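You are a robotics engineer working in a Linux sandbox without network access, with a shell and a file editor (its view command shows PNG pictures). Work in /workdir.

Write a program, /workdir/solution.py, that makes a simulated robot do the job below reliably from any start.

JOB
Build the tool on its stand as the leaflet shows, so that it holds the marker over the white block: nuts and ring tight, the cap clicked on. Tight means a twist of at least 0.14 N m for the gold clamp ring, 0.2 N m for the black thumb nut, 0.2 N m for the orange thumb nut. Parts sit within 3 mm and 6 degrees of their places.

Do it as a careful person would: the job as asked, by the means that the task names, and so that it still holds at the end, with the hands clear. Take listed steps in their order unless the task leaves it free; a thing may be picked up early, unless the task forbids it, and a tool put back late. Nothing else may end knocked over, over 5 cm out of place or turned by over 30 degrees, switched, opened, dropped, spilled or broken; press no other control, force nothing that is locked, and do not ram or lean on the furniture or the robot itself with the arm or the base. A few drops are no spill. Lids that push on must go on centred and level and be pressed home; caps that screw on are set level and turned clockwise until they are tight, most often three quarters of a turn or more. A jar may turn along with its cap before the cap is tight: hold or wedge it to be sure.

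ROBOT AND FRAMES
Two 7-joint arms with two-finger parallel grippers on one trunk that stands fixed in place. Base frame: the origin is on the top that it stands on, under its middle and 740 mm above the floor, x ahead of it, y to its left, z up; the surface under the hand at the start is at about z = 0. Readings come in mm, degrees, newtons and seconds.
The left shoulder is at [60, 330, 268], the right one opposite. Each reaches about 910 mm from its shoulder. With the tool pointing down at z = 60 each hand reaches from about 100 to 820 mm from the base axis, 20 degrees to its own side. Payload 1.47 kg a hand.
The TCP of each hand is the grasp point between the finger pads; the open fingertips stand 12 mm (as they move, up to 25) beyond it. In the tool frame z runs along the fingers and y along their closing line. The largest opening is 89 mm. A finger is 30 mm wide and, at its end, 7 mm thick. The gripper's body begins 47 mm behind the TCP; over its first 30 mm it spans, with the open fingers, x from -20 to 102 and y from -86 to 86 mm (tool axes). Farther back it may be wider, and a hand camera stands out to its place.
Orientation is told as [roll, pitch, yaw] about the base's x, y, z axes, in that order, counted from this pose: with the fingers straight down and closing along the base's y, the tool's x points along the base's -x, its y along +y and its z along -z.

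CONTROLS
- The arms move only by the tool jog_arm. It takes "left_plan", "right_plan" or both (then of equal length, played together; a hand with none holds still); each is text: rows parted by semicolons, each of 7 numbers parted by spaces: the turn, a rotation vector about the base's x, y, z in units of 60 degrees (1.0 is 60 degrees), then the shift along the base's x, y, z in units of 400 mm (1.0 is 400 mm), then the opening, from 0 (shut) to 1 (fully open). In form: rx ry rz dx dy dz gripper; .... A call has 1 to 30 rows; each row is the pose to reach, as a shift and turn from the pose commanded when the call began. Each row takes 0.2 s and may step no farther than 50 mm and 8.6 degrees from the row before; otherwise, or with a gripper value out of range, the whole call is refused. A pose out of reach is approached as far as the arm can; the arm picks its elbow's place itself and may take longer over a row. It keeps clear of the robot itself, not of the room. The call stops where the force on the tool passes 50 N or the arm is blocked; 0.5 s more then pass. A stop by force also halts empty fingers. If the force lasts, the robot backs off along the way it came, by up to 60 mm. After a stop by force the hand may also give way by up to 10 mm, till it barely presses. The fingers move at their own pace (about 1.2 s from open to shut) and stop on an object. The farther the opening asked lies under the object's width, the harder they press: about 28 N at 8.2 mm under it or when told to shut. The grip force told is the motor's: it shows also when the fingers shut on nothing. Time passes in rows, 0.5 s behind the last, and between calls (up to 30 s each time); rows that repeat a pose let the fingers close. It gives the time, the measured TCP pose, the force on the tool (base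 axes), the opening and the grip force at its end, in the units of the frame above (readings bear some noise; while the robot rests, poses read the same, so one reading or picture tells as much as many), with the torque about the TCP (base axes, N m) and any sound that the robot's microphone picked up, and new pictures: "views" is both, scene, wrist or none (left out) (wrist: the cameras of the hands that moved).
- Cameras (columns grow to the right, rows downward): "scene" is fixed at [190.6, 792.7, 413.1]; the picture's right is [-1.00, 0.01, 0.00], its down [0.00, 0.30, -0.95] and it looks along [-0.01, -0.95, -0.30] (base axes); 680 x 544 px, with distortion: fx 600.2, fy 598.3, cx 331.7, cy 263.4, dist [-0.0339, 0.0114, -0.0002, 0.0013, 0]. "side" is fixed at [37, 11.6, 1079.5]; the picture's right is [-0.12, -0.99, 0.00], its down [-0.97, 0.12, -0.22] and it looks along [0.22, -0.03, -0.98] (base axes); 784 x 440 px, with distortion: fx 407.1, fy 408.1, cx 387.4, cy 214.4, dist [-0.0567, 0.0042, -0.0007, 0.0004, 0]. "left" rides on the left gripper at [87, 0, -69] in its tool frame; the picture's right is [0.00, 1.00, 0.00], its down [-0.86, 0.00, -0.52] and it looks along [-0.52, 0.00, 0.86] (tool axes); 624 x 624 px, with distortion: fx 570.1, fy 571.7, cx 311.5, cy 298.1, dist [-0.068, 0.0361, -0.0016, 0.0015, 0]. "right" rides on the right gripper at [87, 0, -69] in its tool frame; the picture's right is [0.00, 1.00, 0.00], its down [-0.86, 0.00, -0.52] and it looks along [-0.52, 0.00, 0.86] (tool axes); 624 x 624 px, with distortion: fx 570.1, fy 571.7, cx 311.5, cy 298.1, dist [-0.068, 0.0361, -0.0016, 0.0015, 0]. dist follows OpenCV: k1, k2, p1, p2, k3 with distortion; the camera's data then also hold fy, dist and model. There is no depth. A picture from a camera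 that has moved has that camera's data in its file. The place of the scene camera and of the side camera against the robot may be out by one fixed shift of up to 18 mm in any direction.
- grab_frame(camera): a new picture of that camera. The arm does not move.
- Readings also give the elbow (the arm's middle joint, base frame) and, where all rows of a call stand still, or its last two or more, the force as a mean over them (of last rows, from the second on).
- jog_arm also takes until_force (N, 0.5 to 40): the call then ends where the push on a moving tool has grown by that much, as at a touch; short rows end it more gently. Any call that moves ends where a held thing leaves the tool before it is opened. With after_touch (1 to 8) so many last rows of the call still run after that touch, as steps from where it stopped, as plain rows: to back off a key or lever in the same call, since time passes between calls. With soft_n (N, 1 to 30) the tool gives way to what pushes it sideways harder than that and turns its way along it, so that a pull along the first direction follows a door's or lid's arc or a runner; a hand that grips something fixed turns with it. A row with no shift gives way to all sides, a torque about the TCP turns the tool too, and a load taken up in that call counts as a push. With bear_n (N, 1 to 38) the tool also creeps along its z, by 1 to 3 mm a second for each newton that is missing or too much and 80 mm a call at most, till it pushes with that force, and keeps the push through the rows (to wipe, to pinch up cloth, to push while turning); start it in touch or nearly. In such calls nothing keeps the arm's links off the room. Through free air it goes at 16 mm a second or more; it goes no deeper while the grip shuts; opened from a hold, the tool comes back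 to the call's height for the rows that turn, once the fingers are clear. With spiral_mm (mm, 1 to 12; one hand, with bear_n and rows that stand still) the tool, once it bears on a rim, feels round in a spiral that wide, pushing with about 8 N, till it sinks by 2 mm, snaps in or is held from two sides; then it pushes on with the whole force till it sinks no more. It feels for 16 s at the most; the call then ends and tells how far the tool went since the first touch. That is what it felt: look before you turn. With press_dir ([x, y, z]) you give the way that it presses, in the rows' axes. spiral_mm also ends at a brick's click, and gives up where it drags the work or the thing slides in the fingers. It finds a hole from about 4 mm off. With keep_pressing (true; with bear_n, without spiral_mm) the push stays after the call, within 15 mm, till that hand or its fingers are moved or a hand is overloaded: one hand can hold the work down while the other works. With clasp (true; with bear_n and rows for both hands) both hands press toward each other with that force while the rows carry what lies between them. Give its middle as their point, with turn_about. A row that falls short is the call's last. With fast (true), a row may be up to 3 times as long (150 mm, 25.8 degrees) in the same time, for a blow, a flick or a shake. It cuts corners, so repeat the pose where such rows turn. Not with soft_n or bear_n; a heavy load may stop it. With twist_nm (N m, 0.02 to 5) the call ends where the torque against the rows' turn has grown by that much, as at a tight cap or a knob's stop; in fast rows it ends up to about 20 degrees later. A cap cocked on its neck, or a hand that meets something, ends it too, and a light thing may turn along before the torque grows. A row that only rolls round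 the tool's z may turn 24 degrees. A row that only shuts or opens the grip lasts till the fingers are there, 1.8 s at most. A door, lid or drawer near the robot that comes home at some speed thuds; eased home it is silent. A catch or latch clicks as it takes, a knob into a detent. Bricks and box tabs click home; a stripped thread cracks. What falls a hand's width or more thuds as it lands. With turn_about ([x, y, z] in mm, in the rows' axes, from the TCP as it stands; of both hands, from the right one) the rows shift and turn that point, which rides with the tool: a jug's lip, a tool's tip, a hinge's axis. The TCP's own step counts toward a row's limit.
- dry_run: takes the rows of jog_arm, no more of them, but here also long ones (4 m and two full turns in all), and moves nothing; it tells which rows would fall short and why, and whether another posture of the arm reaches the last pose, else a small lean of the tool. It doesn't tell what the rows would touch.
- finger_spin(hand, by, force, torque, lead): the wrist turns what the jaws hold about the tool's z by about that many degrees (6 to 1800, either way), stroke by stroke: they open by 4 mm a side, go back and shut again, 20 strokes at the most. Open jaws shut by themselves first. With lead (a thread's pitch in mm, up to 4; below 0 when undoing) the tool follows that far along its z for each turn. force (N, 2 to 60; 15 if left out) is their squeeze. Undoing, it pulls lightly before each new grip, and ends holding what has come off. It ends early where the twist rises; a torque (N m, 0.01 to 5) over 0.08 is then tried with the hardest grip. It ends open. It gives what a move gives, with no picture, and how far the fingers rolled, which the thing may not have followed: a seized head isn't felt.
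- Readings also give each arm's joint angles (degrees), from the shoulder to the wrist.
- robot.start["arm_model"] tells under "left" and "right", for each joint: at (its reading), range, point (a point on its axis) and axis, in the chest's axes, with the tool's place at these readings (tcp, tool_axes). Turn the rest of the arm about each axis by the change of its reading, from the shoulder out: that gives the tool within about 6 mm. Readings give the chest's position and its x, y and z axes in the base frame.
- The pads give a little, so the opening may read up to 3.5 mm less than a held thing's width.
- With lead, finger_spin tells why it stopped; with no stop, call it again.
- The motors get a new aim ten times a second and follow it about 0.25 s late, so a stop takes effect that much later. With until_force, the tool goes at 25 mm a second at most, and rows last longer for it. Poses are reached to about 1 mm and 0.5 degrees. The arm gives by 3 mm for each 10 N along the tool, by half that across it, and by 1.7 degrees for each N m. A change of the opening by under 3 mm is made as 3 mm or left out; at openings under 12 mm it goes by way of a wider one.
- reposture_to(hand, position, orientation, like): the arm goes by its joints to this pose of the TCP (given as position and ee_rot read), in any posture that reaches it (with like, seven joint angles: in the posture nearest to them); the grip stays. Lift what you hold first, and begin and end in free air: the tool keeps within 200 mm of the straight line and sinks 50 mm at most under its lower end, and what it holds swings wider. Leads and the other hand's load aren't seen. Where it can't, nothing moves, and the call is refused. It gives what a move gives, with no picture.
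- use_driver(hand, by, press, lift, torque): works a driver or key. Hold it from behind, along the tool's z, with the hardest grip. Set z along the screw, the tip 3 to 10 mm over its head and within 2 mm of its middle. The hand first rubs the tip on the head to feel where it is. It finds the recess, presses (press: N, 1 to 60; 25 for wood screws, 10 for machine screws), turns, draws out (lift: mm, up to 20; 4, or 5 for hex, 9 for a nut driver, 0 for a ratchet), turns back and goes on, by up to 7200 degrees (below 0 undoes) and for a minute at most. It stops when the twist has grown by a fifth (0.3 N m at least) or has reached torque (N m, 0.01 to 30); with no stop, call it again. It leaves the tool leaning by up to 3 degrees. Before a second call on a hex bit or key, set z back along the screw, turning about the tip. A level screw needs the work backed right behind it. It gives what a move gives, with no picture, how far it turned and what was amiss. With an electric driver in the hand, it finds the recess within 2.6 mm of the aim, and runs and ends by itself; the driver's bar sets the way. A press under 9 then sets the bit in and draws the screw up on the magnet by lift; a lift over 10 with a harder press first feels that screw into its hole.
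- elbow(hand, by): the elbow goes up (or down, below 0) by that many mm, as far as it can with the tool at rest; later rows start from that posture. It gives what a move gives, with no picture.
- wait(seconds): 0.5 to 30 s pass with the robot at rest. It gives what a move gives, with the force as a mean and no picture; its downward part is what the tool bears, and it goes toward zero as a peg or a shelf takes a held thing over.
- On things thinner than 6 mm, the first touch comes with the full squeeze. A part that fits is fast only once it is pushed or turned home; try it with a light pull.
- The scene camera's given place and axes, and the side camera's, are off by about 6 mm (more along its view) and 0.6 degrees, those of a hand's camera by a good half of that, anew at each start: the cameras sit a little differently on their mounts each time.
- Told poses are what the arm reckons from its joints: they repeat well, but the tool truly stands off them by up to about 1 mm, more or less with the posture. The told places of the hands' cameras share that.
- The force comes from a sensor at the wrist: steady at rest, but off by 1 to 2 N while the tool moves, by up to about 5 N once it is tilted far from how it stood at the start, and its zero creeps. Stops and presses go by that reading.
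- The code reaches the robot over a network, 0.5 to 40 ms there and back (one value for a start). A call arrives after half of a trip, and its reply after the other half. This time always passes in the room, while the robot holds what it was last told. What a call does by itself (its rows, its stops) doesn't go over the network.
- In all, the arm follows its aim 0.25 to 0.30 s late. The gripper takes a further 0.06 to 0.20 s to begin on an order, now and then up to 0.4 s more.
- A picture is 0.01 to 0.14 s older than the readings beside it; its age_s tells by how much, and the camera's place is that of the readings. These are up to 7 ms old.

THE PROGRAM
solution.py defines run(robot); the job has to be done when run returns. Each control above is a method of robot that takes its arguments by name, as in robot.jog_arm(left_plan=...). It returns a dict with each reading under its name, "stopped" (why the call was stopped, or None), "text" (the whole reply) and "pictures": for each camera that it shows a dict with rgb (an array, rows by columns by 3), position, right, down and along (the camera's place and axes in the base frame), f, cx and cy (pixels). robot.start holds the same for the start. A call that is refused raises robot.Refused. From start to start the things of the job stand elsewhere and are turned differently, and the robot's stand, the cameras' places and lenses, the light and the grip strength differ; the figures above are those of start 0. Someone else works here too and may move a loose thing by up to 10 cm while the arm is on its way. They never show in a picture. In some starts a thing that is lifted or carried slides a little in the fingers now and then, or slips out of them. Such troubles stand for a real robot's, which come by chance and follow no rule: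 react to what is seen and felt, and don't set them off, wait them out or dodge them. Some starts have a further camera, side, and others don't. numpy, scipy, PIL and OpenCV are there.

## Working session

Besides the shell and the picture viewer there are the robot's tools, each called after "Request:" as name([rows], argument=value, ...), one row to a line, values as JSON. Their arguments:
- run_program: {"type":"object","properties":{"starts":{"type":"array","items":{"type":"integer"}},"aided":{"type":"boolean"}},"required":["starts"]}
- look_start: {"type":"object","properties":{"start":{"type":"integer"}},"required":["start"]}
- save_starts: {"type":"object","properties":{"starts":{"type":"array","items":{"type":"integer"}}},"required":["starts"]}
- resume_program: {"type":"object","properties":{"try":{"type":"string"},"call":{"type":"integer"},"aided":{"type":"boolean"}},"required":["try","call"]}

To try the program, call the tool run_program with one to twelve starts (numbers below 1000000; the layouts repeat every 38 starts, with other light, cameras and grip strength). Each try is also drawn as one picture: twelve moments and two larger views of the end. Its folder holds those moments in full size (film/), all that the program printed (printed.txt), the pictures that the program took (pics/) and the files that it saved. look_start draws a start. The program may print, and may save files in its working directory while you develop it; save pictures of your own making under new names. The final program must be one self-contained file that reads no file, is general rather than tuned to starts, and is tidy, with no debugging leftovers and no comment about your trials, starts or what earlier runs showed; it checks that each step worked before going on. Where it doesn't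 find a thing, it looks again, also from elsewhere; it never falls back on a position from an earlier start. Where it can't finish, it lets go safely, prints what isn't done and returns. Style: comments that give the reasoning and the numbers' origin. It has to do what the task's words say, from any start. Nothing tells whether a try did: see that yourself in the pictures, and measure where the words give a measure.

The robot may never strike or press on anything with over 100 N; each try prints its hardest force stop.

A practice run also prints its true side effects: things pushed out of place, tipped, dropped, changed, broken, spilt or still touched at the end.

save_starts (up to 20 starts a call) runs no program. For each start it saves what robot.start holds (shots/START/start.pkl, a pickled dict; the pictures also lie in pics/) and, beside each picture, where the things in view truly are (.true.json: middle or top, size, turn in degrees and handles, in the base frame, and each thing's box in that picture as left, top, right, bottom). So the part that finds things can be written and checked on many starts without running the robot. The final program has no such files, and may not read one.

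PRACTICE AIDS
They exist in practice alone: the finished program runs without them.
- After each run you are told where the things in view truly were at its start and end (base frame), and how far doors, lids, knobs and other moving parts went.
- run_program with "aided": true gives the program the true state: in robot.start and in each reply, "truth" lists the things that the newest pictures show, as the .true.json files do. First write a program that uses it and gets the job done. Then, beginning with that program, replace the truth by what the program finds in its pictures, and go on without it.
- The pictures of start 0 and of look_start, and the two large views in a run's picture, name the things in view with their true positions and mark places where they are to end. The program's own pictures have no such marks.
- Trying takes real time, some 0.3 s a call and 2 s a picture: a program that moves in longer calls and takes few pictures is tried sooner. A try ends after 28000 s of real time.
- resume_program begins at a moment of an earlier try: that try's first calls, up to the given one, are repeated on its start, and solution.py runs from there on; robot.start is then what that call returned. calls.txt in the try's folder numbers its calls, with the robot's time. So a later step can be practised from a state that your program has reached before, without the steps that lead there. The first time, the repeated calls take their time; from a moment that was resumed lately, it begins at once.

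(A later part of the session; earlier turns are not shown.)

```bash
cd /workdir; cat src/d_arm.py src/e_hand.py
```

```text
# ---------------------------------------------------------------- arm kinematics

def turning(axis, angles):
    """Rotation matrices about one axis, for an array of angles in radians."""
    K = np.cross(np.eye(3), axis)
    angles = np.asarray(angles)[..., None, None]
    return np.eye(3) + np.sin(angles) * K + (1 - np.cos(angles)) * (K @ K)


def apply(matrices, vectors):
    return (matrices @ vectors[..., None])[..., 0]


def turn_onto(axis, p, q):
    """The angle about the axis that turns p toward q."""
    return np.arctan2((np.cross(axis, p) * q).sum(-1), (p * q).sum(-1) - (p @ axis) * (q @ axis))


def turns_giving(axis, p, q, product):
    """The two angles about the axis at which p, once turned, has this dot product with q (nan if none)."""
    size = norm(np.cross(axis, p)) * norm(np.cross(axis, q))
    cosine = (product - (p @ axis) * (q @ axis)) / np.maximum(size, 1e-9)
    spread = np.arccos(np.where(np.abs(cosine) <= 1.001, np.clip(cosine, -1, 1), np.nan))
    return turn_onto(axis, p, q) + np.multiply.outer((-1, 1), spread)


class Arm:
    """One arm's joints, as robot.start["arm_model"] tells them."""

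    def __init__(self, model, chest):
        self.at, self.limits = np.array(model["at"]), np.array(model["range"])
        self.axes = np.array(model["axis"]) @ chest[:3, :3].T
        self.axes /= norm(self.axes)[:, None]
        self.points = carry(chest, model["point"])
        home = np.eye(4)
        home[:3, :3] = Rotation.from_matrix(np.transpose(model["tool_axes"])).as_matrix()
        home[:3, 3] = model["tcp"]
        self.home = chest @ home
        self.shoulder, upper, elbow, wrist, _, flange = self.points[1:]
        knuckle = flange - 97 * self.home[:3, 2]
        # Balls round the links: the joint that each rides behind, its middle and its radius.
        housing = self.shoulder + 65 * self.axes[1] * self.axes[0, 2]
        balls = ([(1, p, 55) for p in (housing, housing + 0.3 * (upper - self.shoulder))]
                 + [(2, p, 58) for p in np.linspace(self.shoulder, upper, 5)[1:]] + [(3, elbow, 75)]
                 + [(3, p, r) for p, r in zip(np.linspace(elbow, wrist, 7)[1:], (85, 75, 62, 55, 55, 58))]
                 + [(5, knuckle, 52), (5, flange, 45)])
        self.ball_joint, self.ball_middle, self.ball_radius = (np.array(column) for column in zip(*balls))

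    def links(self, joints):
        """How each link has moved from the model's own posture, for an array of postures."""
        angles = np.radians(joints - self.at)
        moves, total = [], np.eye(4)
        for k in range(7):
            step = np.zeros(angles.shape[:-1] + (4, 4))
            step[..., :3, :3] = turning(self.axes[k], angles[..., k])
            step[..., :3, 3] = self.points[k] - step[..., :3, :3] @ self.points[k]
            step[..., 3, 3] = 1
            total = total @ step
            moves.append(total)
        return np.stack(moves, -3)

    def tool(self, joints):
        return self.links(joints)[..., 6, :, :] @ self.home

    def balls(self, joints):
        moves = self.links(joints)[..., self.ball_joint, :, :]
        return apply(moves[..., :3, :3], self.ball_middle) + moves[..., :3, 3]

    def postures(self, T):
        """All postures that reach a tool pose, 2 degrees inside the limits.

        Joint 7 is stepped through, beginning where the arm lies in one upright
        plane. For each step the others follow in closed form, as the axes of
        joints 1 to 3 meet in the shoulder and those of 5 and 6 in the wrist.
        """
        a, shoulder, elbow, wrist = self.axes, self.shoulder, self.points[3], self.points[4]
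        G = T @ inverse(self.home)
        outward = G[:3, :3].T @ ((T[:3, 3] - shoulder) * (1, 1, 0))
        t7 = np.pi / 2 - turn_onto(a[6], a[5], outward) + np.radians(np.arange(0, 360, 6.0))
        back = turning(a[6], -t7)
        R = G[:3, :3] @ back
        span = carry(G, back @ (wrist - self.points[6]) + self.points[6]) - shoulder
        forearm, upper = wrist - elbow, shoulder - elbow
        t4 = turns_giving(a[3], forearm, upper, (forearm @ forearm + upper @ upper - norm(span) ** 2) / 2)
        span4, span6 = forearm - turning(a[3], -t4) @ upper, apply(R.swapaxes(-1, -2), span)
        t6 = turns_giving(a[5], span6, a[4], span4 @ a[4])
        t5 = turn_onto(a[4], apply(turning(a[5], t6), span6), span4)
        R3 = R @ (turning(a[3], t4) @ turning(a[4], t5) @ turning(a[5], t6)).swapaxes(-1, -2)
        t2 = turns_giving(a[1], a[2], a[0], R3 @ a[2] @ a[0])
        t1 = turn_onto(a[0], turning(a[1], t2) @ a[2], R3 @ a[2])
        rest = (turning(a[0], t1) @ turning(a[1], t2)).swapaxes(-1, -2) @ R3
        t3 = turn_onto(a[2], a[3], rest @ a[3])
        joints = np.degrees(np.stack(np.broadcast_arrays(t1, t2, t3, t4, t5, t6, t7), -1)).reshape(-1, 7) + self.at
        middle = self.limits.mean(1)
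        joints = wrap(joints[~np.isnan(joints).any(1)] - middle) + middle
        return joints[self.slack(joints).min(1) > 2]

    def slack(self, joints):
        return np.minimum(joints - self.limits[:, 0], self.limits[:, 1] - joints)

    def strain(self, joints):
        """Near 0 for an easy posture: elbow up, arm in one plane, no joint near its end."""
        near_end = np.maximum(1 - self.slack(joints) / (20, 20, 20, 14, 20, 20, 25), 0) ** 2
        stretched = np.maximum(1 - (joints[..., 3] - 20) / 25, 0) ** 2     # the arm is straight at about 23 degrees
        return 4 * near_end.sum(-1) + 3 * stretched + ((joints[..., [2, 4]] / 50) ** 2).sum(-1)

# ---------------------------------------------------------------- clearance and moves

class Thing:
    """A part or a piece of furniture, at the pose where it was last seen."""

    def __init__(self, kind, T):
        self.kind, self.shape, self.pose = kind, SHAPES[kind], T
        self.placed = False


def ball_skin(count=160):
    z = np.linspace(-1, 1, count)
    angle = np.arange(count) * np.pi * (3 - np.sqrt(5))
    return np.c_[np.sqrt(1 - z * z) * np.cos(angle), np.sqrt(1 - z * z) * np.sin(angle), z]


def box_corners(boxes):
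    return np.concatenate([list(itertools.product(*box.T)) for box in boxes])


def box_gap(boxes, T, points):
    """How near the points come to boxes that are given in the frame T (up to 60 mm)."""
    local = carry(inverse(T), points)
    local = local[((local > boxes.min((0, 1)) - 60) & (local < boxes.max((0, 1)) + 60)).all(1)]
    outside = np.maximum(boxes[:, None, 0] - local, local - boxes[:, None, 1]).clip(0)
    return float(np.sqrt((outside * outside).sum(-1).min(initial=3600)))


def swept(boxes, travel):
    """The room that the boxes take when the tool comes in along its z."""
    return boxes - np.array([(0, 0, travel), (0, 0, 0)])


class Surroundings:
    """All that one arm must keep clear of, as points: the things, and the other arm."""

    def __init__(self, hand, skip=()):
        self.hand, other = hand, hand.other
        clouds = [carry(t.pose, t.shape.skin) for t in hand.cell.things if t is not hand.load and t not in skip]
        clouds += [middle + r * ball_skin() for middle, r in zip(other.arm.balls(other.joints), other.arm.ball_radius)]
        clouds.append(carry(other.pose, box_corners(hand_boxes(other.width))))
        self.points = np.concatenate(clouds)
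        self.tree = cKDTree(self.points, balanced_tree=False)

    def gap(self, boxes, T):
        return box_gap(boxes, T, self.points)

    def arm_gap(self, joints):
        """The room round the links from the elbow on; the upper arm only sweeps over its own column."""
        arm = self.hand.arm
        balls = arm.balls(joints)[..., 5:, :]
        distance = np.minimum(self.tree.query(balls, distance_upper_bound=150)[0], balls[..., 2])
        return (distance - arm.ball_radius[5:]).min(-1)

    def tool_gap(self, T, opening):
        """The room round the gripper and its load, the table included."""
        return min(self.hand.lowest_point(T, opening), *(self.gap(*solid) for solid in self.hand.bulk(T, opening)))

    def posture(self, poses):
        """The easiest posture at the first pose from which the arm can pass through the rest, and its cost."""
        arm, later, total = self.hand.arm, None, None
        for T in poses[::-1]:
            joints = arm.postures(T)
            joints = joints[np.argsort(arm.strain(joints))[:30]]
            if not len(joints):
                return np.inf, None
            gap = self.arm_gap(joints)
            cost = (arm.strain(joints) + np.where(gap > 5, (1 - gap / 50).clip(0) * 3, np.inf)) / len(poses)
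            if later is not None:
                change = np.abs(joints[:, None] - later)
                cost += (total + (change[..., [0, 2, 4]].max(-1) / 30) ** 2
                         + np.where(change.max(-1) > 110, np.inf, 0)).min(1)
            later, total = joints, cost
        return float(total.min()), later[total.argmin()]


def between(A, B, count):
    """Poses on the straight way from A to B, in count steps."""
    twist = np.r_[B[:3, 3] - A[:3, 3], np.radians(turn_between(A, B))]
    return [twisted(A, twist * k / count, A[:3, 3]) for k in range(1, count + 1)]


OVER_PARTS = 114.0      # the hands cross the bench above the tallest loose part, the body (108 mm)


class Hand:
    """One arm with its gripper and camera."""

    def __init__(self, cell, side):
        self.cell, self.side = cell, side
        chest = pose(*cell.readings["chest position"])
        chest[:3, :3] = np.transpose(cell.readings["chest axes"])
        self.arm = Arm(cell.readings["arm_model"][side], chest)
        self.mount = np.eye(4)
        self.aim = self.pose            # the pose last commanded, from which rows count
        self.opening = FULL_OPENING     # as last asked; 0 when it grips
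        self.load = self.hold = None    # what it holds, and that thing's pose in the tool frame

    def reading(self, name):
        return np.array(self.cell.readings[f"{self.side}_{name}"], float)

    @property
    def other(self):
        return self.cell.hands[self is self.cell.hands[0]]

    @property
    def pose(self):
        return pose(*self.reading("position"), *self.reading("ee_rot")[::-1]) @ DOWN

    @property
    def joints(self):
        return self.reading("joint angles")

    @property
    def width(self):
        return float(self.reading("grip_width"))

    def bulk(self, T, opening):
        """The boxes round the gripper and its load at the tool pose T, each set with its frame."""
        return [(hand_boxes(opening), T)] + ([(self.load.shape.bounds, T @ self.hold)] if self.load else [])

    def lowest_point(self, T, opening):
        return min(carry(at, box_corners(boxes))[:, 2].min() for boxes, at in self.bulk(T, opening))

    def look(self):
        picture = self.cell.call("grab_frame", camera=self.side)["pictures"][self.side]
        return View(picture, self, self.width)

    def plan(self, rows):
        """jog_arm's text for (pose, opening) rows."""
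        numbers = [np.r_[turn_between(self.aim, T) / 60, (T[:3, 3] - self.aim[:3, 3]) / 400, min(opening / FULL_OPENING, 1)]
                   for T, opening in rows]
        return {f"{self.side}_plan": "; ".join(" ".join(f"{n:.6f}" for n in row) for row in numbers)}

    def act(self, control, aim=None, **arguments):
        """Call a control that moves this hand. Friction leaves it up to 0.7 mm off its aim; if it
        is farther off, or was stopped, or finds its own way, the robot has taken a new aim where it is."""
        reply = self.cell.call(control, **arguments)
        kept = (aim is not None and not reply["stopped"] and norm(aim[:3, 3] - self.pose[:3, 3]) < 1.5 + 0.4 * norm(self.reading("force"))
                and norm(turn_between(aim, self.pose)) < 1.5)
        self.aim = aim if kept else self.pose
        return reply

    def jog(self, rows, **options):
        aim = None if "bear_n" in options else rows[-1][0]
        reply = self.act("jog_arm", aim, views="none", **self.plan(rows), **options)
        self.opening = rows[-1][1]
        return reply["stopped"]

    def rows(self, stops, step):
        """Poses on the straight ways from stop to stop; a row may turn by 8.6 degrees at most."""
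        poses = [self.aim]
        for T in stops:
            count = max(norm(T[:3, 3] - poses[-1][:3, 3]) / step, norm(turn_between(poses[-1], T)) / 8)
            poses += between(poses[-1], T, int(np.clip(np.ceil(count), 1, 28)))
        return poses[1:]

    def move(self, T, opening=None, step=40.0):
        """Go straight to T through free air."""
        opening = self.opening if opening is None else opening
        stopped = self.jog([(P, opening) for P in self.rows([T], step) + [T]])
        if stopped or norm(self.pose[:3, 3] - T[:3, 3]) > 5:
            raise Trouble(f"the {self.side} hand did not get through: {stopped or 'out of reach'}")

    def feel(self, stops, force, step=4.0):
        """Go through the stops until the push has grown by the force. Returns whether it touched."""
        return bool(self.jog([(P, self.opening) for P in self.rows(stops, step)], until_force=force))

    def set_fingers(self, opening):
        self.jog([(self.aim, opening)] * 2)

    def can_follow(self, poses):
        """Whether the robot's own solver gets through these poses from here."""
        reply = self.cell.call("dry_run", **self.plan([(T, self.opening) for T in poses]))
        return not any("short" in key for key in reply)

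    def exit(self, T, joints, level, around, opening):
        """A straight way from T up to a level, and a little aside if that gives more room or reach.

        Returns the pose and the posture at its end, or None.
        """
        best, least = (-np.inf, None), min(around.tool_gap(T, opening), 10) - 1
        for aside in np.r_[[(0, 0, 0)], hoop(60, 0, 8), hoop(130, 0, 8), hoop(220, 0, 8)]:
            P = shifted(T, *aside[:2], max(level - T[2, 3], 0))
            if norm(P[:3, 3] - T[:3, 3]) < 3:
                P, posture = T, joints
            else:
                postures = self.arm.postures(P)
                postures = postures[np.abs(postures - joints).max(1) < 60]
                if not len(postures):
                    continue
                posture = postures[(norm(postures - joints) / 30 + self.arm.strain(postures)).argmin()]
            strained = max(self.arm.strain(posture) - self.arm.strain(joints), 0)
            merit = min(around.tool_gap(P, opening), 25) - norm(aside) / 15 - 4 * strained
            if merit > best[0] and all(around.tool_gap(Q, opening) >= least for Q in between(T, P, 8)):
                best = merit, (P, posture)
            if best[0] > 21:
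                break
        return best[1]

    def route(self, T, joints, around, floor, opening):
        """The lowest clear way to T: up, across by the joints, and down. Returns the ends and the postures across."""
        arm = self.arm

        def clear(a, b):
            """A move by the joints may stray a little from the straight joint path, so it gets 20 mm of room."""
            path = np.linspace(a, b, int(np.abs(b - a).max() / 4) + 2)
            if around.arm_gap(path).min() < 5:
                return False
            poses = arm.tool(path)
            least = max(min(20, *(around.tool_gap(poses[k], opening) - 2 for k in (0, -1))), 7)
            return all(around.tool_gap(P, opening) > least for P in poses)

        lowest = max(min(self.pose[2, 3], T[2, 3]), floor)
        if norm(T[:2, 3] - self.pose[:2, 3]) > 20 or norm(turn_between(self.pose, T)) > 20:
            lowest = max(lowest, *(P[2, 3] - self.lowest_point(P, opening) + OVER_PARTS for P in (self.pose, T)))
        for detour, level in itertools.product((False, True), np.arange(lowest, lowest + 420, 40)):
            ends = self.exit(self.pose, self.joints, level, around, opening), self.exit(T, joints, level, around, opening)
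            if None in ends:
                continue
            (up, over), stops = zip(*ends)
            if detour:      # by way of an easy posture, 350 mm out from the shoulder
                toward = np.radians(np.mean([stop[0] + stop[2] for stop in stops]) * arm.axes[0, 2])
                spot = arm.shoulder[:2] + 350 * np.array([np.cos(toward), np.sin(toward)])
                easy = around.posture([tool_pose((*spot, max(level, 380)), np.degrees(toward) + 180)])[1]
                stops = stops[0], easy, stops[1]
            if stops[1] is not None and all(clear(a, b) for a, b in zip(stops, stops[1:])):
                return up, stops, over
        raise Trouble(f"no clear way for the {self.side} hand")

    def reposture(self, T, joints):
        angles = Rotation.from_matrix((T @ DOWN)[:3, :3]).as_euler("xyz", degrees=True)
        reply = self.act("reposture_to", T, hand=self.side, position=T[:3, 3].tolist(),
                         orientation=angles.tolist(), like=joints.tolist())
        if reply["stopped"]:
            raise Trouble(f"the {self.side} arm was stopped: {reply['stopped']}")

    def travel(self, T, joints=None, floor=0.0, opening=None):
        """Go to a pose in free air, in the given posture or else the easiest, crossing no lower than the floor."""
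        around = Surroundings(self)
        if joints is None:
            joints = around.posture([T])[1]
            if joints is None:
                raise Trouble(f"out of the {self.side} hand's reach")
        if opening is not None and opening < self.opening - 1:
            self.set_fingers(opening)
        up, stops, over = self.route(T, joints, around, floor, max(self.width, opening or 0))
        if norm(up[:3, 3] - self.pose[:3, 3]) > 1:
            self.move(up)
        if opening is not None and opening > self.opening + 1:
            self.set_fingers(opening)
        # reposture_to wants the tool near the straight line, so a wide swing goes in legs of 70 degrees.
        legs = [q for a, b in zip(stops, stops[1:])
                for q in np.linspace(a, b, int(np.abs(b - a)[:6].max() / 70) + 2)[1:]]
        for q in legs[:-1]:
            self.reposture(self.arm.tool(q), q)
        self.reposture(over, legs[-1])
        if over is not T:
            self.move(T)


class Cell:
    """The robot, its latest readings, and what is known of the bench."""

    def __init__(self, robot):
        self.robot, self.readings = robot, robot.start
        self.hands = [Hand(self, side) for side in ("left", "right")]
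        self.things = [Thing("trunk", pose())]

    def call(self, control, **arguments):
        try:
            reply = getattr(self.robot, control)(**arguments)
        except self.robot.Refused as why:
            raise Trouble(f"{control} was refused: {why}") from why
        if "left_position" in reply:
            self.readings = reply
        return reply

    def all_of(self, kind):
        return [thing for thing in self.things if thing.kind == kind]

    def solids(self, without=()):
        """The things that may hide others in a picture, as (shape, pose) pairs."""
        return [(t.shape, t.pose) for t in self.things if t not in without and t.kind != "walls"]

    def make_way(self, hand, floor=0.0):
        """Park the other hand high up, out on its own side."""
        other = hand.other
        side = np.sign(other.arm.shoulder[1])
        if other.pose[2, 3] > 430 and side * other.pose[1, 3] > 480:
            return
        around = Surroundings(other)
        for azimuth in (85, 70, 55, 40):
            spot = other.arm.shoulder[:2] + carry(pose(yaw=side * azimuth), (270, 0, 0))[:2]
            T = tool_pose((*spot, 460), side * (azimuth + 110))
            cost, joints = around.posture([T])
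            if cost < 1 and around.tool_gap(T, FULL_OPENING) > 45:
                other.travel(T, joints, floor)
                return
        raise Trouble(f"no room to park the {other.side} hand")
```

```bash
cd /workdir; cat src/f_survey.py src/g_plan.py
```

```text
# ---------------------------------------------------------------- finding things

ON_BENCH = {"stand": 1, "easel": 1, "rack": 1, "body": 1, "block": 1, "mount": 1, "carriage": 1, "plate": 1,
            "post": 2, "black nut": 2, "orange nut": 1, "ring": 1}
# Where the other parts stand in the rack: along it, and the height of their lower end.
IN_RACK = (("rod", -95, 4), ("rod", -55, 4), ("spring", -20, 20), ("spring", 15, 20), ("cap", 50, 20), ("marker", 90, 23))


def overlap(a, b):
    """Whether two things claim the same room, by more than the 4 mm that a far look may be off."""
    apart = norm(carry(a.pose, a.shape.middle) - carry(b.pose, b.shape.middle))
    if not 22 < apart < 450:
        return apart <= 22
    for outer, inner in ((a, b), (b, a)):
        back = inverse(outer.pose) @ inner.pose
        points = carry(back, np.r_[inner.shape.skin[::3], [inner.shape.middle]])
        if any((points @ faces[:, :3].T + faces[:, 3]).max(1).min() < -4 for faces in outer.shape.solids):
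            return True
    return False


def in_frame(tool, points):
    """Which points a hand's camera would show well: inside the picture, and not near the fingers."""
    local = carry(inverse(tool @ CAMERA), points)
    x, y = local[:, :2].T / np.maximum(local[:, 2], 1)
    return (np.abs(x) < 0.47 - 0.5 * (y - 0.05).clip(0)) & (y > -0.45) & (y < 0.33)


def calibrate(hand, views):
    """Correct the camera's place on the hand so that all its looks at the stand agree.

    In each look the stand and the open fingers are fitted freely. The fingers
    fix where the camera is; the stand, seen from several sides, how it is turned.
    """
    stand = hand.cell.all_of("stand")[0]
    others = hand.cell.solids(without=[stand])
    # What is expected: the mount within 2 to 3 mm and 0.3 degrees; the stand flat on the table.
    prior = np.r_[2, 2, 3, np.radians([0.3] * 3), 20, 20, 1.5, np.radians([0.15, 0.15, 5])] ** -2.0
    total, stand_pose = np.zeros(12), stand.pose
    for turn, reaches in enumerate(((16, 10, 6, 4), (40, 24, 16, 10, 6, 3), (16, 10, 6, 3), (4, 2, 2))):
        A, b = np.diag(prior), -prior * total
        for view, shape in itertools.product(views, (stand.shape, OPEN_FINGERS) if turn else (stand.shape,)):
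            is_stand = shape is stand.shape
            expected = stand_pose if is_stand else view.tool
            centre = expected[:3, 3]
            T, support = fit(view, shape, expected, (3, 3, 3, 0.3, 0.3, 0.3) if turn else ON_TABLE,
                             reaches[-4:] if is_stand else reaches, others)
            if support < (0.5 if is_stand else 0.75):
                continue
            seen, pull = Sight(view, shape, T, others).equations(T, centre, 2)
            pull += seen @ np.r_[T[:3, 3] - centre, np.radians(turn_between(expected, T))]
            # Each look at the stand has an error of its own: the arm reckons to 0.5 mm, and the
            # plate's bevelled edge leaves its distance open. The fingers are the same in all looks.
            slip = np.r_[(0.5, 0.5, 2) if is_stand else (0.1, 0.1, 0.1), np.radians([0.15, 0.15, 0.1])]
            loosen = np.linalg.inv(np.eye(6) + seen * slip ** 2) / (1 if is_stand else len(views))
            R, lever = view.camera[:3, :3], np.cross(np.eye(3), centre - view.eye)
            jacobian = np.c_[np.block([[R, -lever @ R], [0 * R, R]]), -np.eye(6) * is_stand]
            A, b = A + jacobian.T @ loosen @ seen @ jacobian, b - jacobian.T @ loosen @ pull
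        step = np.linalg.solve(A, b)
        total += step
        hand.mount = hand.mount @ twisted(np.eye(4), step[:6], np.zeros(3))
        stand_pose = twisted(stand_pose, step[6:], stand_pose[:3, 3])


class Survey:
    """Looks over the bench from high up, always from where most of the unseen table shows."""

    HEIGHT = 400.0      # the fingertips stay over 100 mm above the easel, the tallest thing

    def __init__(self, cell):
        self.cell = cell
        self.spots = np.array([(x, y, 10.0) for x in range(-20, 700, 40) for y in range(-960, 961, 40)])
        self.views, self.sightings = [], []

    def on_bench(self, points):
        """The bench reaches 650 mm to each side of the stand; until that is found, the middle is searched."""
        stands = self.cell.all_of("stand")
        x, y = stands[0].pose[:2, 3] if stands else (100, 0)
        return (np.abs(points[:, 1] - y) < (630 if stands else 400)) & (points[:, 0] < x + 380) & (points[:, 0] > -60)

    def shown(self, tool):
        shown = in_frame(tool, self.spots)
        for thing in self.cell.things:
            if thing.kind in ("trunk", "easel", "spool"):
                back = inverse(thing.pose)
                shown[shown] = ~blocked(thing.shape.solids, carry(back, self.spots[shown]),
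                                        carry(back @ tool, CAMERA[:3, 3]), -12)
        return shown

    def next_station(self, hand, looks):
        """The best place for another look by this hand, while its half has table seen fewer times than that."""
        side = np.sign(hand.arm.shoulder[1])
        seen = sum(self.shown(view.tool) * 1 for view in self.views) + np.zeros(len(self.spots))
        wanted = self.on_bench(self.spots) & (side * self.spots[:, 1] > -30) & (seen < looks)
        around = Surroundings(hand)
        stations = [tool_pose((x, side * y, self.HEIGHT), yaw) for x in (260, 350, 440)
                    for y in range(-60, 560, 100) for yaw in range(0, 360, 30)]
        gains = [(self.shown(T) & wanted).sum() for T in stations]
        for k in np.argsort(gains)[::-1]:
            if gains[k] < 4:
                break
            if around.tool_gap(stations[k], FULL_OPENING) > 45 and around.posture([stations[k]])[0] < 1:
                return stations[k]
        return None

    def study(self, view):
        self.views.append(view)
        ahead = view.eye[:2] + 250 * view.camera[:2, 2] / norm(view.camera[:2, 2])
        self.sightings += [(support, kind, T, view) for kind in TOP_FACES
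                           for support, T in search(view, kind, ahead, 330) if support > 0.55]
        self.sort_out()

    def sort_out(self):
        """Keep the best-supported sightings that fit together: no two in one place, none behind the easel."""
        def agreeing(kind, T):
            """The same thing in other views, which are off by up to 12 mm before the cameras are calibrated."""
            best = {}
            for support, other, at, view in self.sightings:
                if other == kind and norm(at[:2, 3] - T[:2, 3]) < 14:
                    best[view] = max(best.get(view, (0,)), (support, *at[:2, 3]))
            return np.array(list(best.values()))

        ranked = []
        for support, kind, T, view in self.sightings:
            same = agreeing(kind, T)
            middle = np.average(same[:, 1:], 0, weights=same[:, 0] - 0.5)
            ranked.append((support + 0.08 * min(len(same) - 1, 2), kind, shifted(T, *(middle - T[:2, 3])), view))
        order = {"stand": 0, "easel": 1, "spool": 2, "rack": 3}
        ranked.sort(key=lambda r: (order.get(r[1], 4), -r[0]))
        cell = self.cell
        cell.things = cell.all_of("trunk")
        for score, kind, T, view in ranked:
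            thing = Thing(kind, T)
            middle = carry(T, [thing.shape.middle])
            stands = cell.all_of("stand")
            if (score < 0.7 or len(cell.all_of(kind)) >= ON_BENCH.get(kind, 2)
                    or not (100 < T[0, 3] < 450 if kind == "stand" else stands and self.on_bench(T[None, :3, 3])[0])
                    or any(overlap(thing, other) for other in cell.things)
                    or any(blocked(e.shape.solids, carry(inverse(e.pose), middle), carry(inverse(e.pose), view.eye), 5)[0]
                           for e in cell.all_of("easel"))):
                continue
            cell.things.append(thing)
        # Until the stand tells where the walls are, they are taken to be as near as the bench allows.
        stands = cell.all_of("stand")
        cell.things.append(Thing("walls", pose(*(stands[0].pose[:2, 3] if stands else (230, 230)))))
        for rack in cell.all_of("rack"):
            cell.things += [Thing(kind, rack.pose @ pose(x, 0, z)) for kind, x, z in IN_RACK]

    def missing(self):
        return [kind for kind, count in ON_BENCH.items() if len(self.cell.all_of(kind)) < count]

    def sweep(self, looks):
        """Look until all the table has been seen so many times; after the first round, only while something is missing."""
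        for hand in self.cell.hands:
            for _ in range(8):
                station = self.next_station(hand, looks) if looks == 1 or self.missing() else None
                if station is None:
                    break
                self.cell.make_way(hand, self.HEIGHT)
                hand.travel(station, floor=self.HEIGHT)
                self.study(hand.look())

    def run(self):
        self.sort_out()
        self.sweep(1)
        if self.cell.all_of("stand"):
            views, self.views, self.sightings = self.views, [], []
            for hand in self.cell.hands:
                calibrate(hand, [view for view in views if view.hand is hand])
            for view in views:
                self.study(view)
        self.sweep(2)
        self.sweep(3)
        if self.missing():
            raise Trouble("not found: " + ", ".join(self.missing()))

# ---------------------------------------------------------------- choosing grips

# A way to hold a part: where along it, the fingertips' height over its base, the
# hand's yaws in its frame, and its width between the pads.
Grip = collections.namedtuple("Grip", "x tips yaws width")
ACROSS, SQUARE, ANY = (0, 180), (0, 90, 180, 270), tuple(range(0, 360, 15))
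GRIPS = {"mount": [Grip(0, 2.5, ANY, 55.6)],
         "block": [Grip(x, 12, ACROSS, 54) for x in (0, -14, 14)],
         "post": [Grip(0, 48, SQUARE, 24.9)],
         "body": [Grip(18, 22, ACROSS, 17.7)],          # the strut, over the middle of its mass
         "black nut": [Grip(0, 7, (0,), 25.8)],
         "orange nut": [Grip(0, 6, (0,), 25.8)],
         "ring": [Grip(0, 6, (0,), 27)],
         "carriage": [Grip(-21, 18, ACROSS, 47.7)],     # high, so that the palm stays over the rods and the stud
         "plate": [Grip(0, 3, ACROSS, 48), Grip(0, 3, (90, 270), 44)],
         "rod": [Grip(x, 70, (0,), 6) for x in (-7, 7)],            # off the pads' middle, to clear the column
         "spring": [Grip(x, 18, (0,), 10.4) for x in (-6, 6)],
         "marker": [Grip(0, 72, (0,), 12.2)],
         "cap": [Grip(0, 24, ACROSS, 14)]}              # beside its clip
ROUND = ("black nut", "orange nut", "ring", "rod", "spring", "marker")
APPROACH = 115.0    # from this far back the camera has the part near the middle of its picture

EASY = 6.0          # a plan that costs more has a joint near its end or a finger close to something

# A chosen way to take a part: start is the part's pose, hold its pose in the tool frame.
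Pick = collections.namedtuple("Pick", "cost hand start hold width opening joints")


def hold_of(grip, yaw, pitch):
    """The part's pose in the tool frame. A leaning pad keeps its low corner at the fingertips' height, near the part's middle."""
    tips = tool_pose((grip.x, 0, grip.tips + 15.5 * abs(np.sin(np.radians(pitch)))), yaw, pitch)
    return inverse(tips @ pose(x=6 * np.sign(pitch), z=-fingertip(grip.width)))


def backed(T, distance):
    return T @ pose(z=-distance)


def crowding(gap):
    """The cost of passing this close to something; 3 mm is what the errors of sight and arm may take."""
    return 4 * (1 - min(gap, 20) / 20) ** 2 if gap >= 3 else np.inf


def take_cost(around, thing, start, hold, opening):
    """The cost of coming in along the tool's z to a part, and leaving with it; and the posture to come from."""
    T = start @ inverse(hold)
    boxes = hand_boxes(opening)
    cost = crowding(min(around.gap(swept(boxes, APPROACH), T),
                        around.gap(thing.shape.bounds, backed(T, 0.7 * APPROACH) @ hold)))
    if (cost == np.inf or carry(T, box_corners(boxes))[:, 2].min() < 1.5
            or box_gap(swept(boxes, APPROACH), inverse(hold), thing.shape.skin) < 2):
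        return np.inf, None
    strain, joints = around.posture([backed(T, APPROACH), T])
    return cost + strain, joints


def picks(hand, thing, pitches, start=None):
    """The best way for a hand to take a thing with each of its grips, cheapest first."""
    around, found = Surroundings(hand, skip=[thing]), []
    start = thing.pose if start is None else start
    starts = [start @ pose(yaw=yaw) for yaw in (ANY if thing.kind in ROUND else (0,))]
    for (rank, grip), pitch in itertools.product(enumerate(GRIPS[thing.kind]), pitches):
        for yaw in grip.yaws:
            hold, options = hold_of(grip, yaw, pitch), []
            for at in starts:
                for spare, penalty in ((16, 0), (9, 1)):
                    cost, joints = take_cost(around, thing, at, hold, grip.width + spare)
                    cost += penalty + 0.2 * rank + abs(pitch) / 10
                    options.append(Pick(cost, hand, at, hold, grip.width, grip.width + spare, joints))
                    if cost < 1:
                        break
            found.append(min(options, key=lambda pick: pick.cost))
    return sorted((pick for pick in found if pick.cost < np.inf), key=lambda pick: pick.cost)


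RELEASE = 8.0       # the fingers let go by 4 mm a side
VIEW_GAP = 40.0     # with this much air under it, a held part doesn't hide its place from the camera


def best_seat(around, step, hold, width):
    """The cheapest of the step's seats for a part held like this, as (cost, seat, posture above it)."""
    options = [(np.inf, None, None)]
    boxes = swept(hand_boxes(width + RELEASE), step.entry + VIEW_GAP)
    for seat in step.seats():
        T = seat @ inverse(hold)
        stops = [T] + [turned(T, yaw, seat[:3, 3]) for yaw in ((30, -30) if step.torque else ())]
        cost = crowding(min(around.gap(boxes, P) for P in stops) + 2 + step.leeway) / 2   # a place is known closely
        if cost < np.inf:
            strain, joints = around.posture([shifted(T, z=step.entry + VIEW_GAP)] + stops)
            options.append((cost + strain, seat, joints))
    return min(options, key=lambda option: option[0])


def direct_pick(hands, thing, step, start=None):
    """The best upright pick from which the same hand can also seat the part; None if there is none."""
    best = None
    for hand in hands:
        around = Surroundings(hand, skip=[thing])
        for pick in picks(hand, thing, (0,), start):
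            if best and pick.cost >= best.cost:
                break
            cost = pick.cost + best_seat(around, step, pick.hold, pick.width)[0]
            if cost < (best.cost if best else np.inf):
                best = pick._replace(cost=cost)
    return best


def free_spot(pick, thing, step):
    """A place on the table where this pick can set the part down and an upright pick can take it on.

    Returns the part's pose there and the posture above it, or None.
    """
    hand, cell = pick.hand, pick.hand.cell
    around = Surroundings(hand, skip=[thing])
    x0, y0 = cell.all_of("stand")[0].pose[:2, 3]
    spots = np.array([(x, y) for x in np.arange(180, x0 + 240, 20) for y in y0 + np.arange(-420, 421, 20)])
    room = cKDTree(around.points[around.points[:, 2] < 250, :2]).query(spots)[0] - norm(thing.shape.skin[:, :2]).max()
    # Best is a spot with room round it, near the stand, and about 400 mm from this shoulder.
    cost = (room.clip(max=70) / -25 + norm(spots - (x0, y0)) / 300
            + np.abs(norm(spots - hand.arm.shoulder[:2]) - 400) / 150)
    tried = []
    for spot in spots[room > 15][np.argsort(cost[room > 15])]:
        if len(tried) == 8:
            break
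        if all(norm(spot - other) > 70 for other in tried):
            tried.append(spot)
            options = [(*take_cost(around, thing, T, pick.hold, pick.opening), T)
                       for T in (pose(*spot, 0, yaw) for yaw in range(0, 360, 30))]
            for strain, joints, T in sorted(options, key=lambda option: option[0])[:2]:
                if strain < EASY and (onward := direct_pick(cell.hands, thing, step, T)) and onward.cost < EASY:
                    return T, joints
    return None


def plans(cell, step):
    """Ways to begin a step, best first, as (thing, pick, spot). With a spot, the part is first moved there."""
    loose = [thing for thing in cell.all_of(step.kind) if not thing.placed]
    direct = sorted(((thing, pick, None) for thing in loose for hand in cell.hands
                     if (pick := direct_pick([hand], thing, step))), key=lambda plan: plan[1].cost)
    yield from (plan for plan in direct if plan[1].cost < EASY)
    if step.kind in TOP_FACES:
        leaning = sorted(((thing, pick) for thing in loose for hand in cell.hands
                          for pick in picks(hand, thing, (0, -15, 15, -30, 30, -45, 45))[:3]), key=lambda plan: plan[1].cost)
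        yield from ((thing, pick, spot) for thing, pick in leaning if (spot := free_spot(pick, thing, step)))
    yield from (plan for plan in direct if plan[1].cost >= EASY)
```

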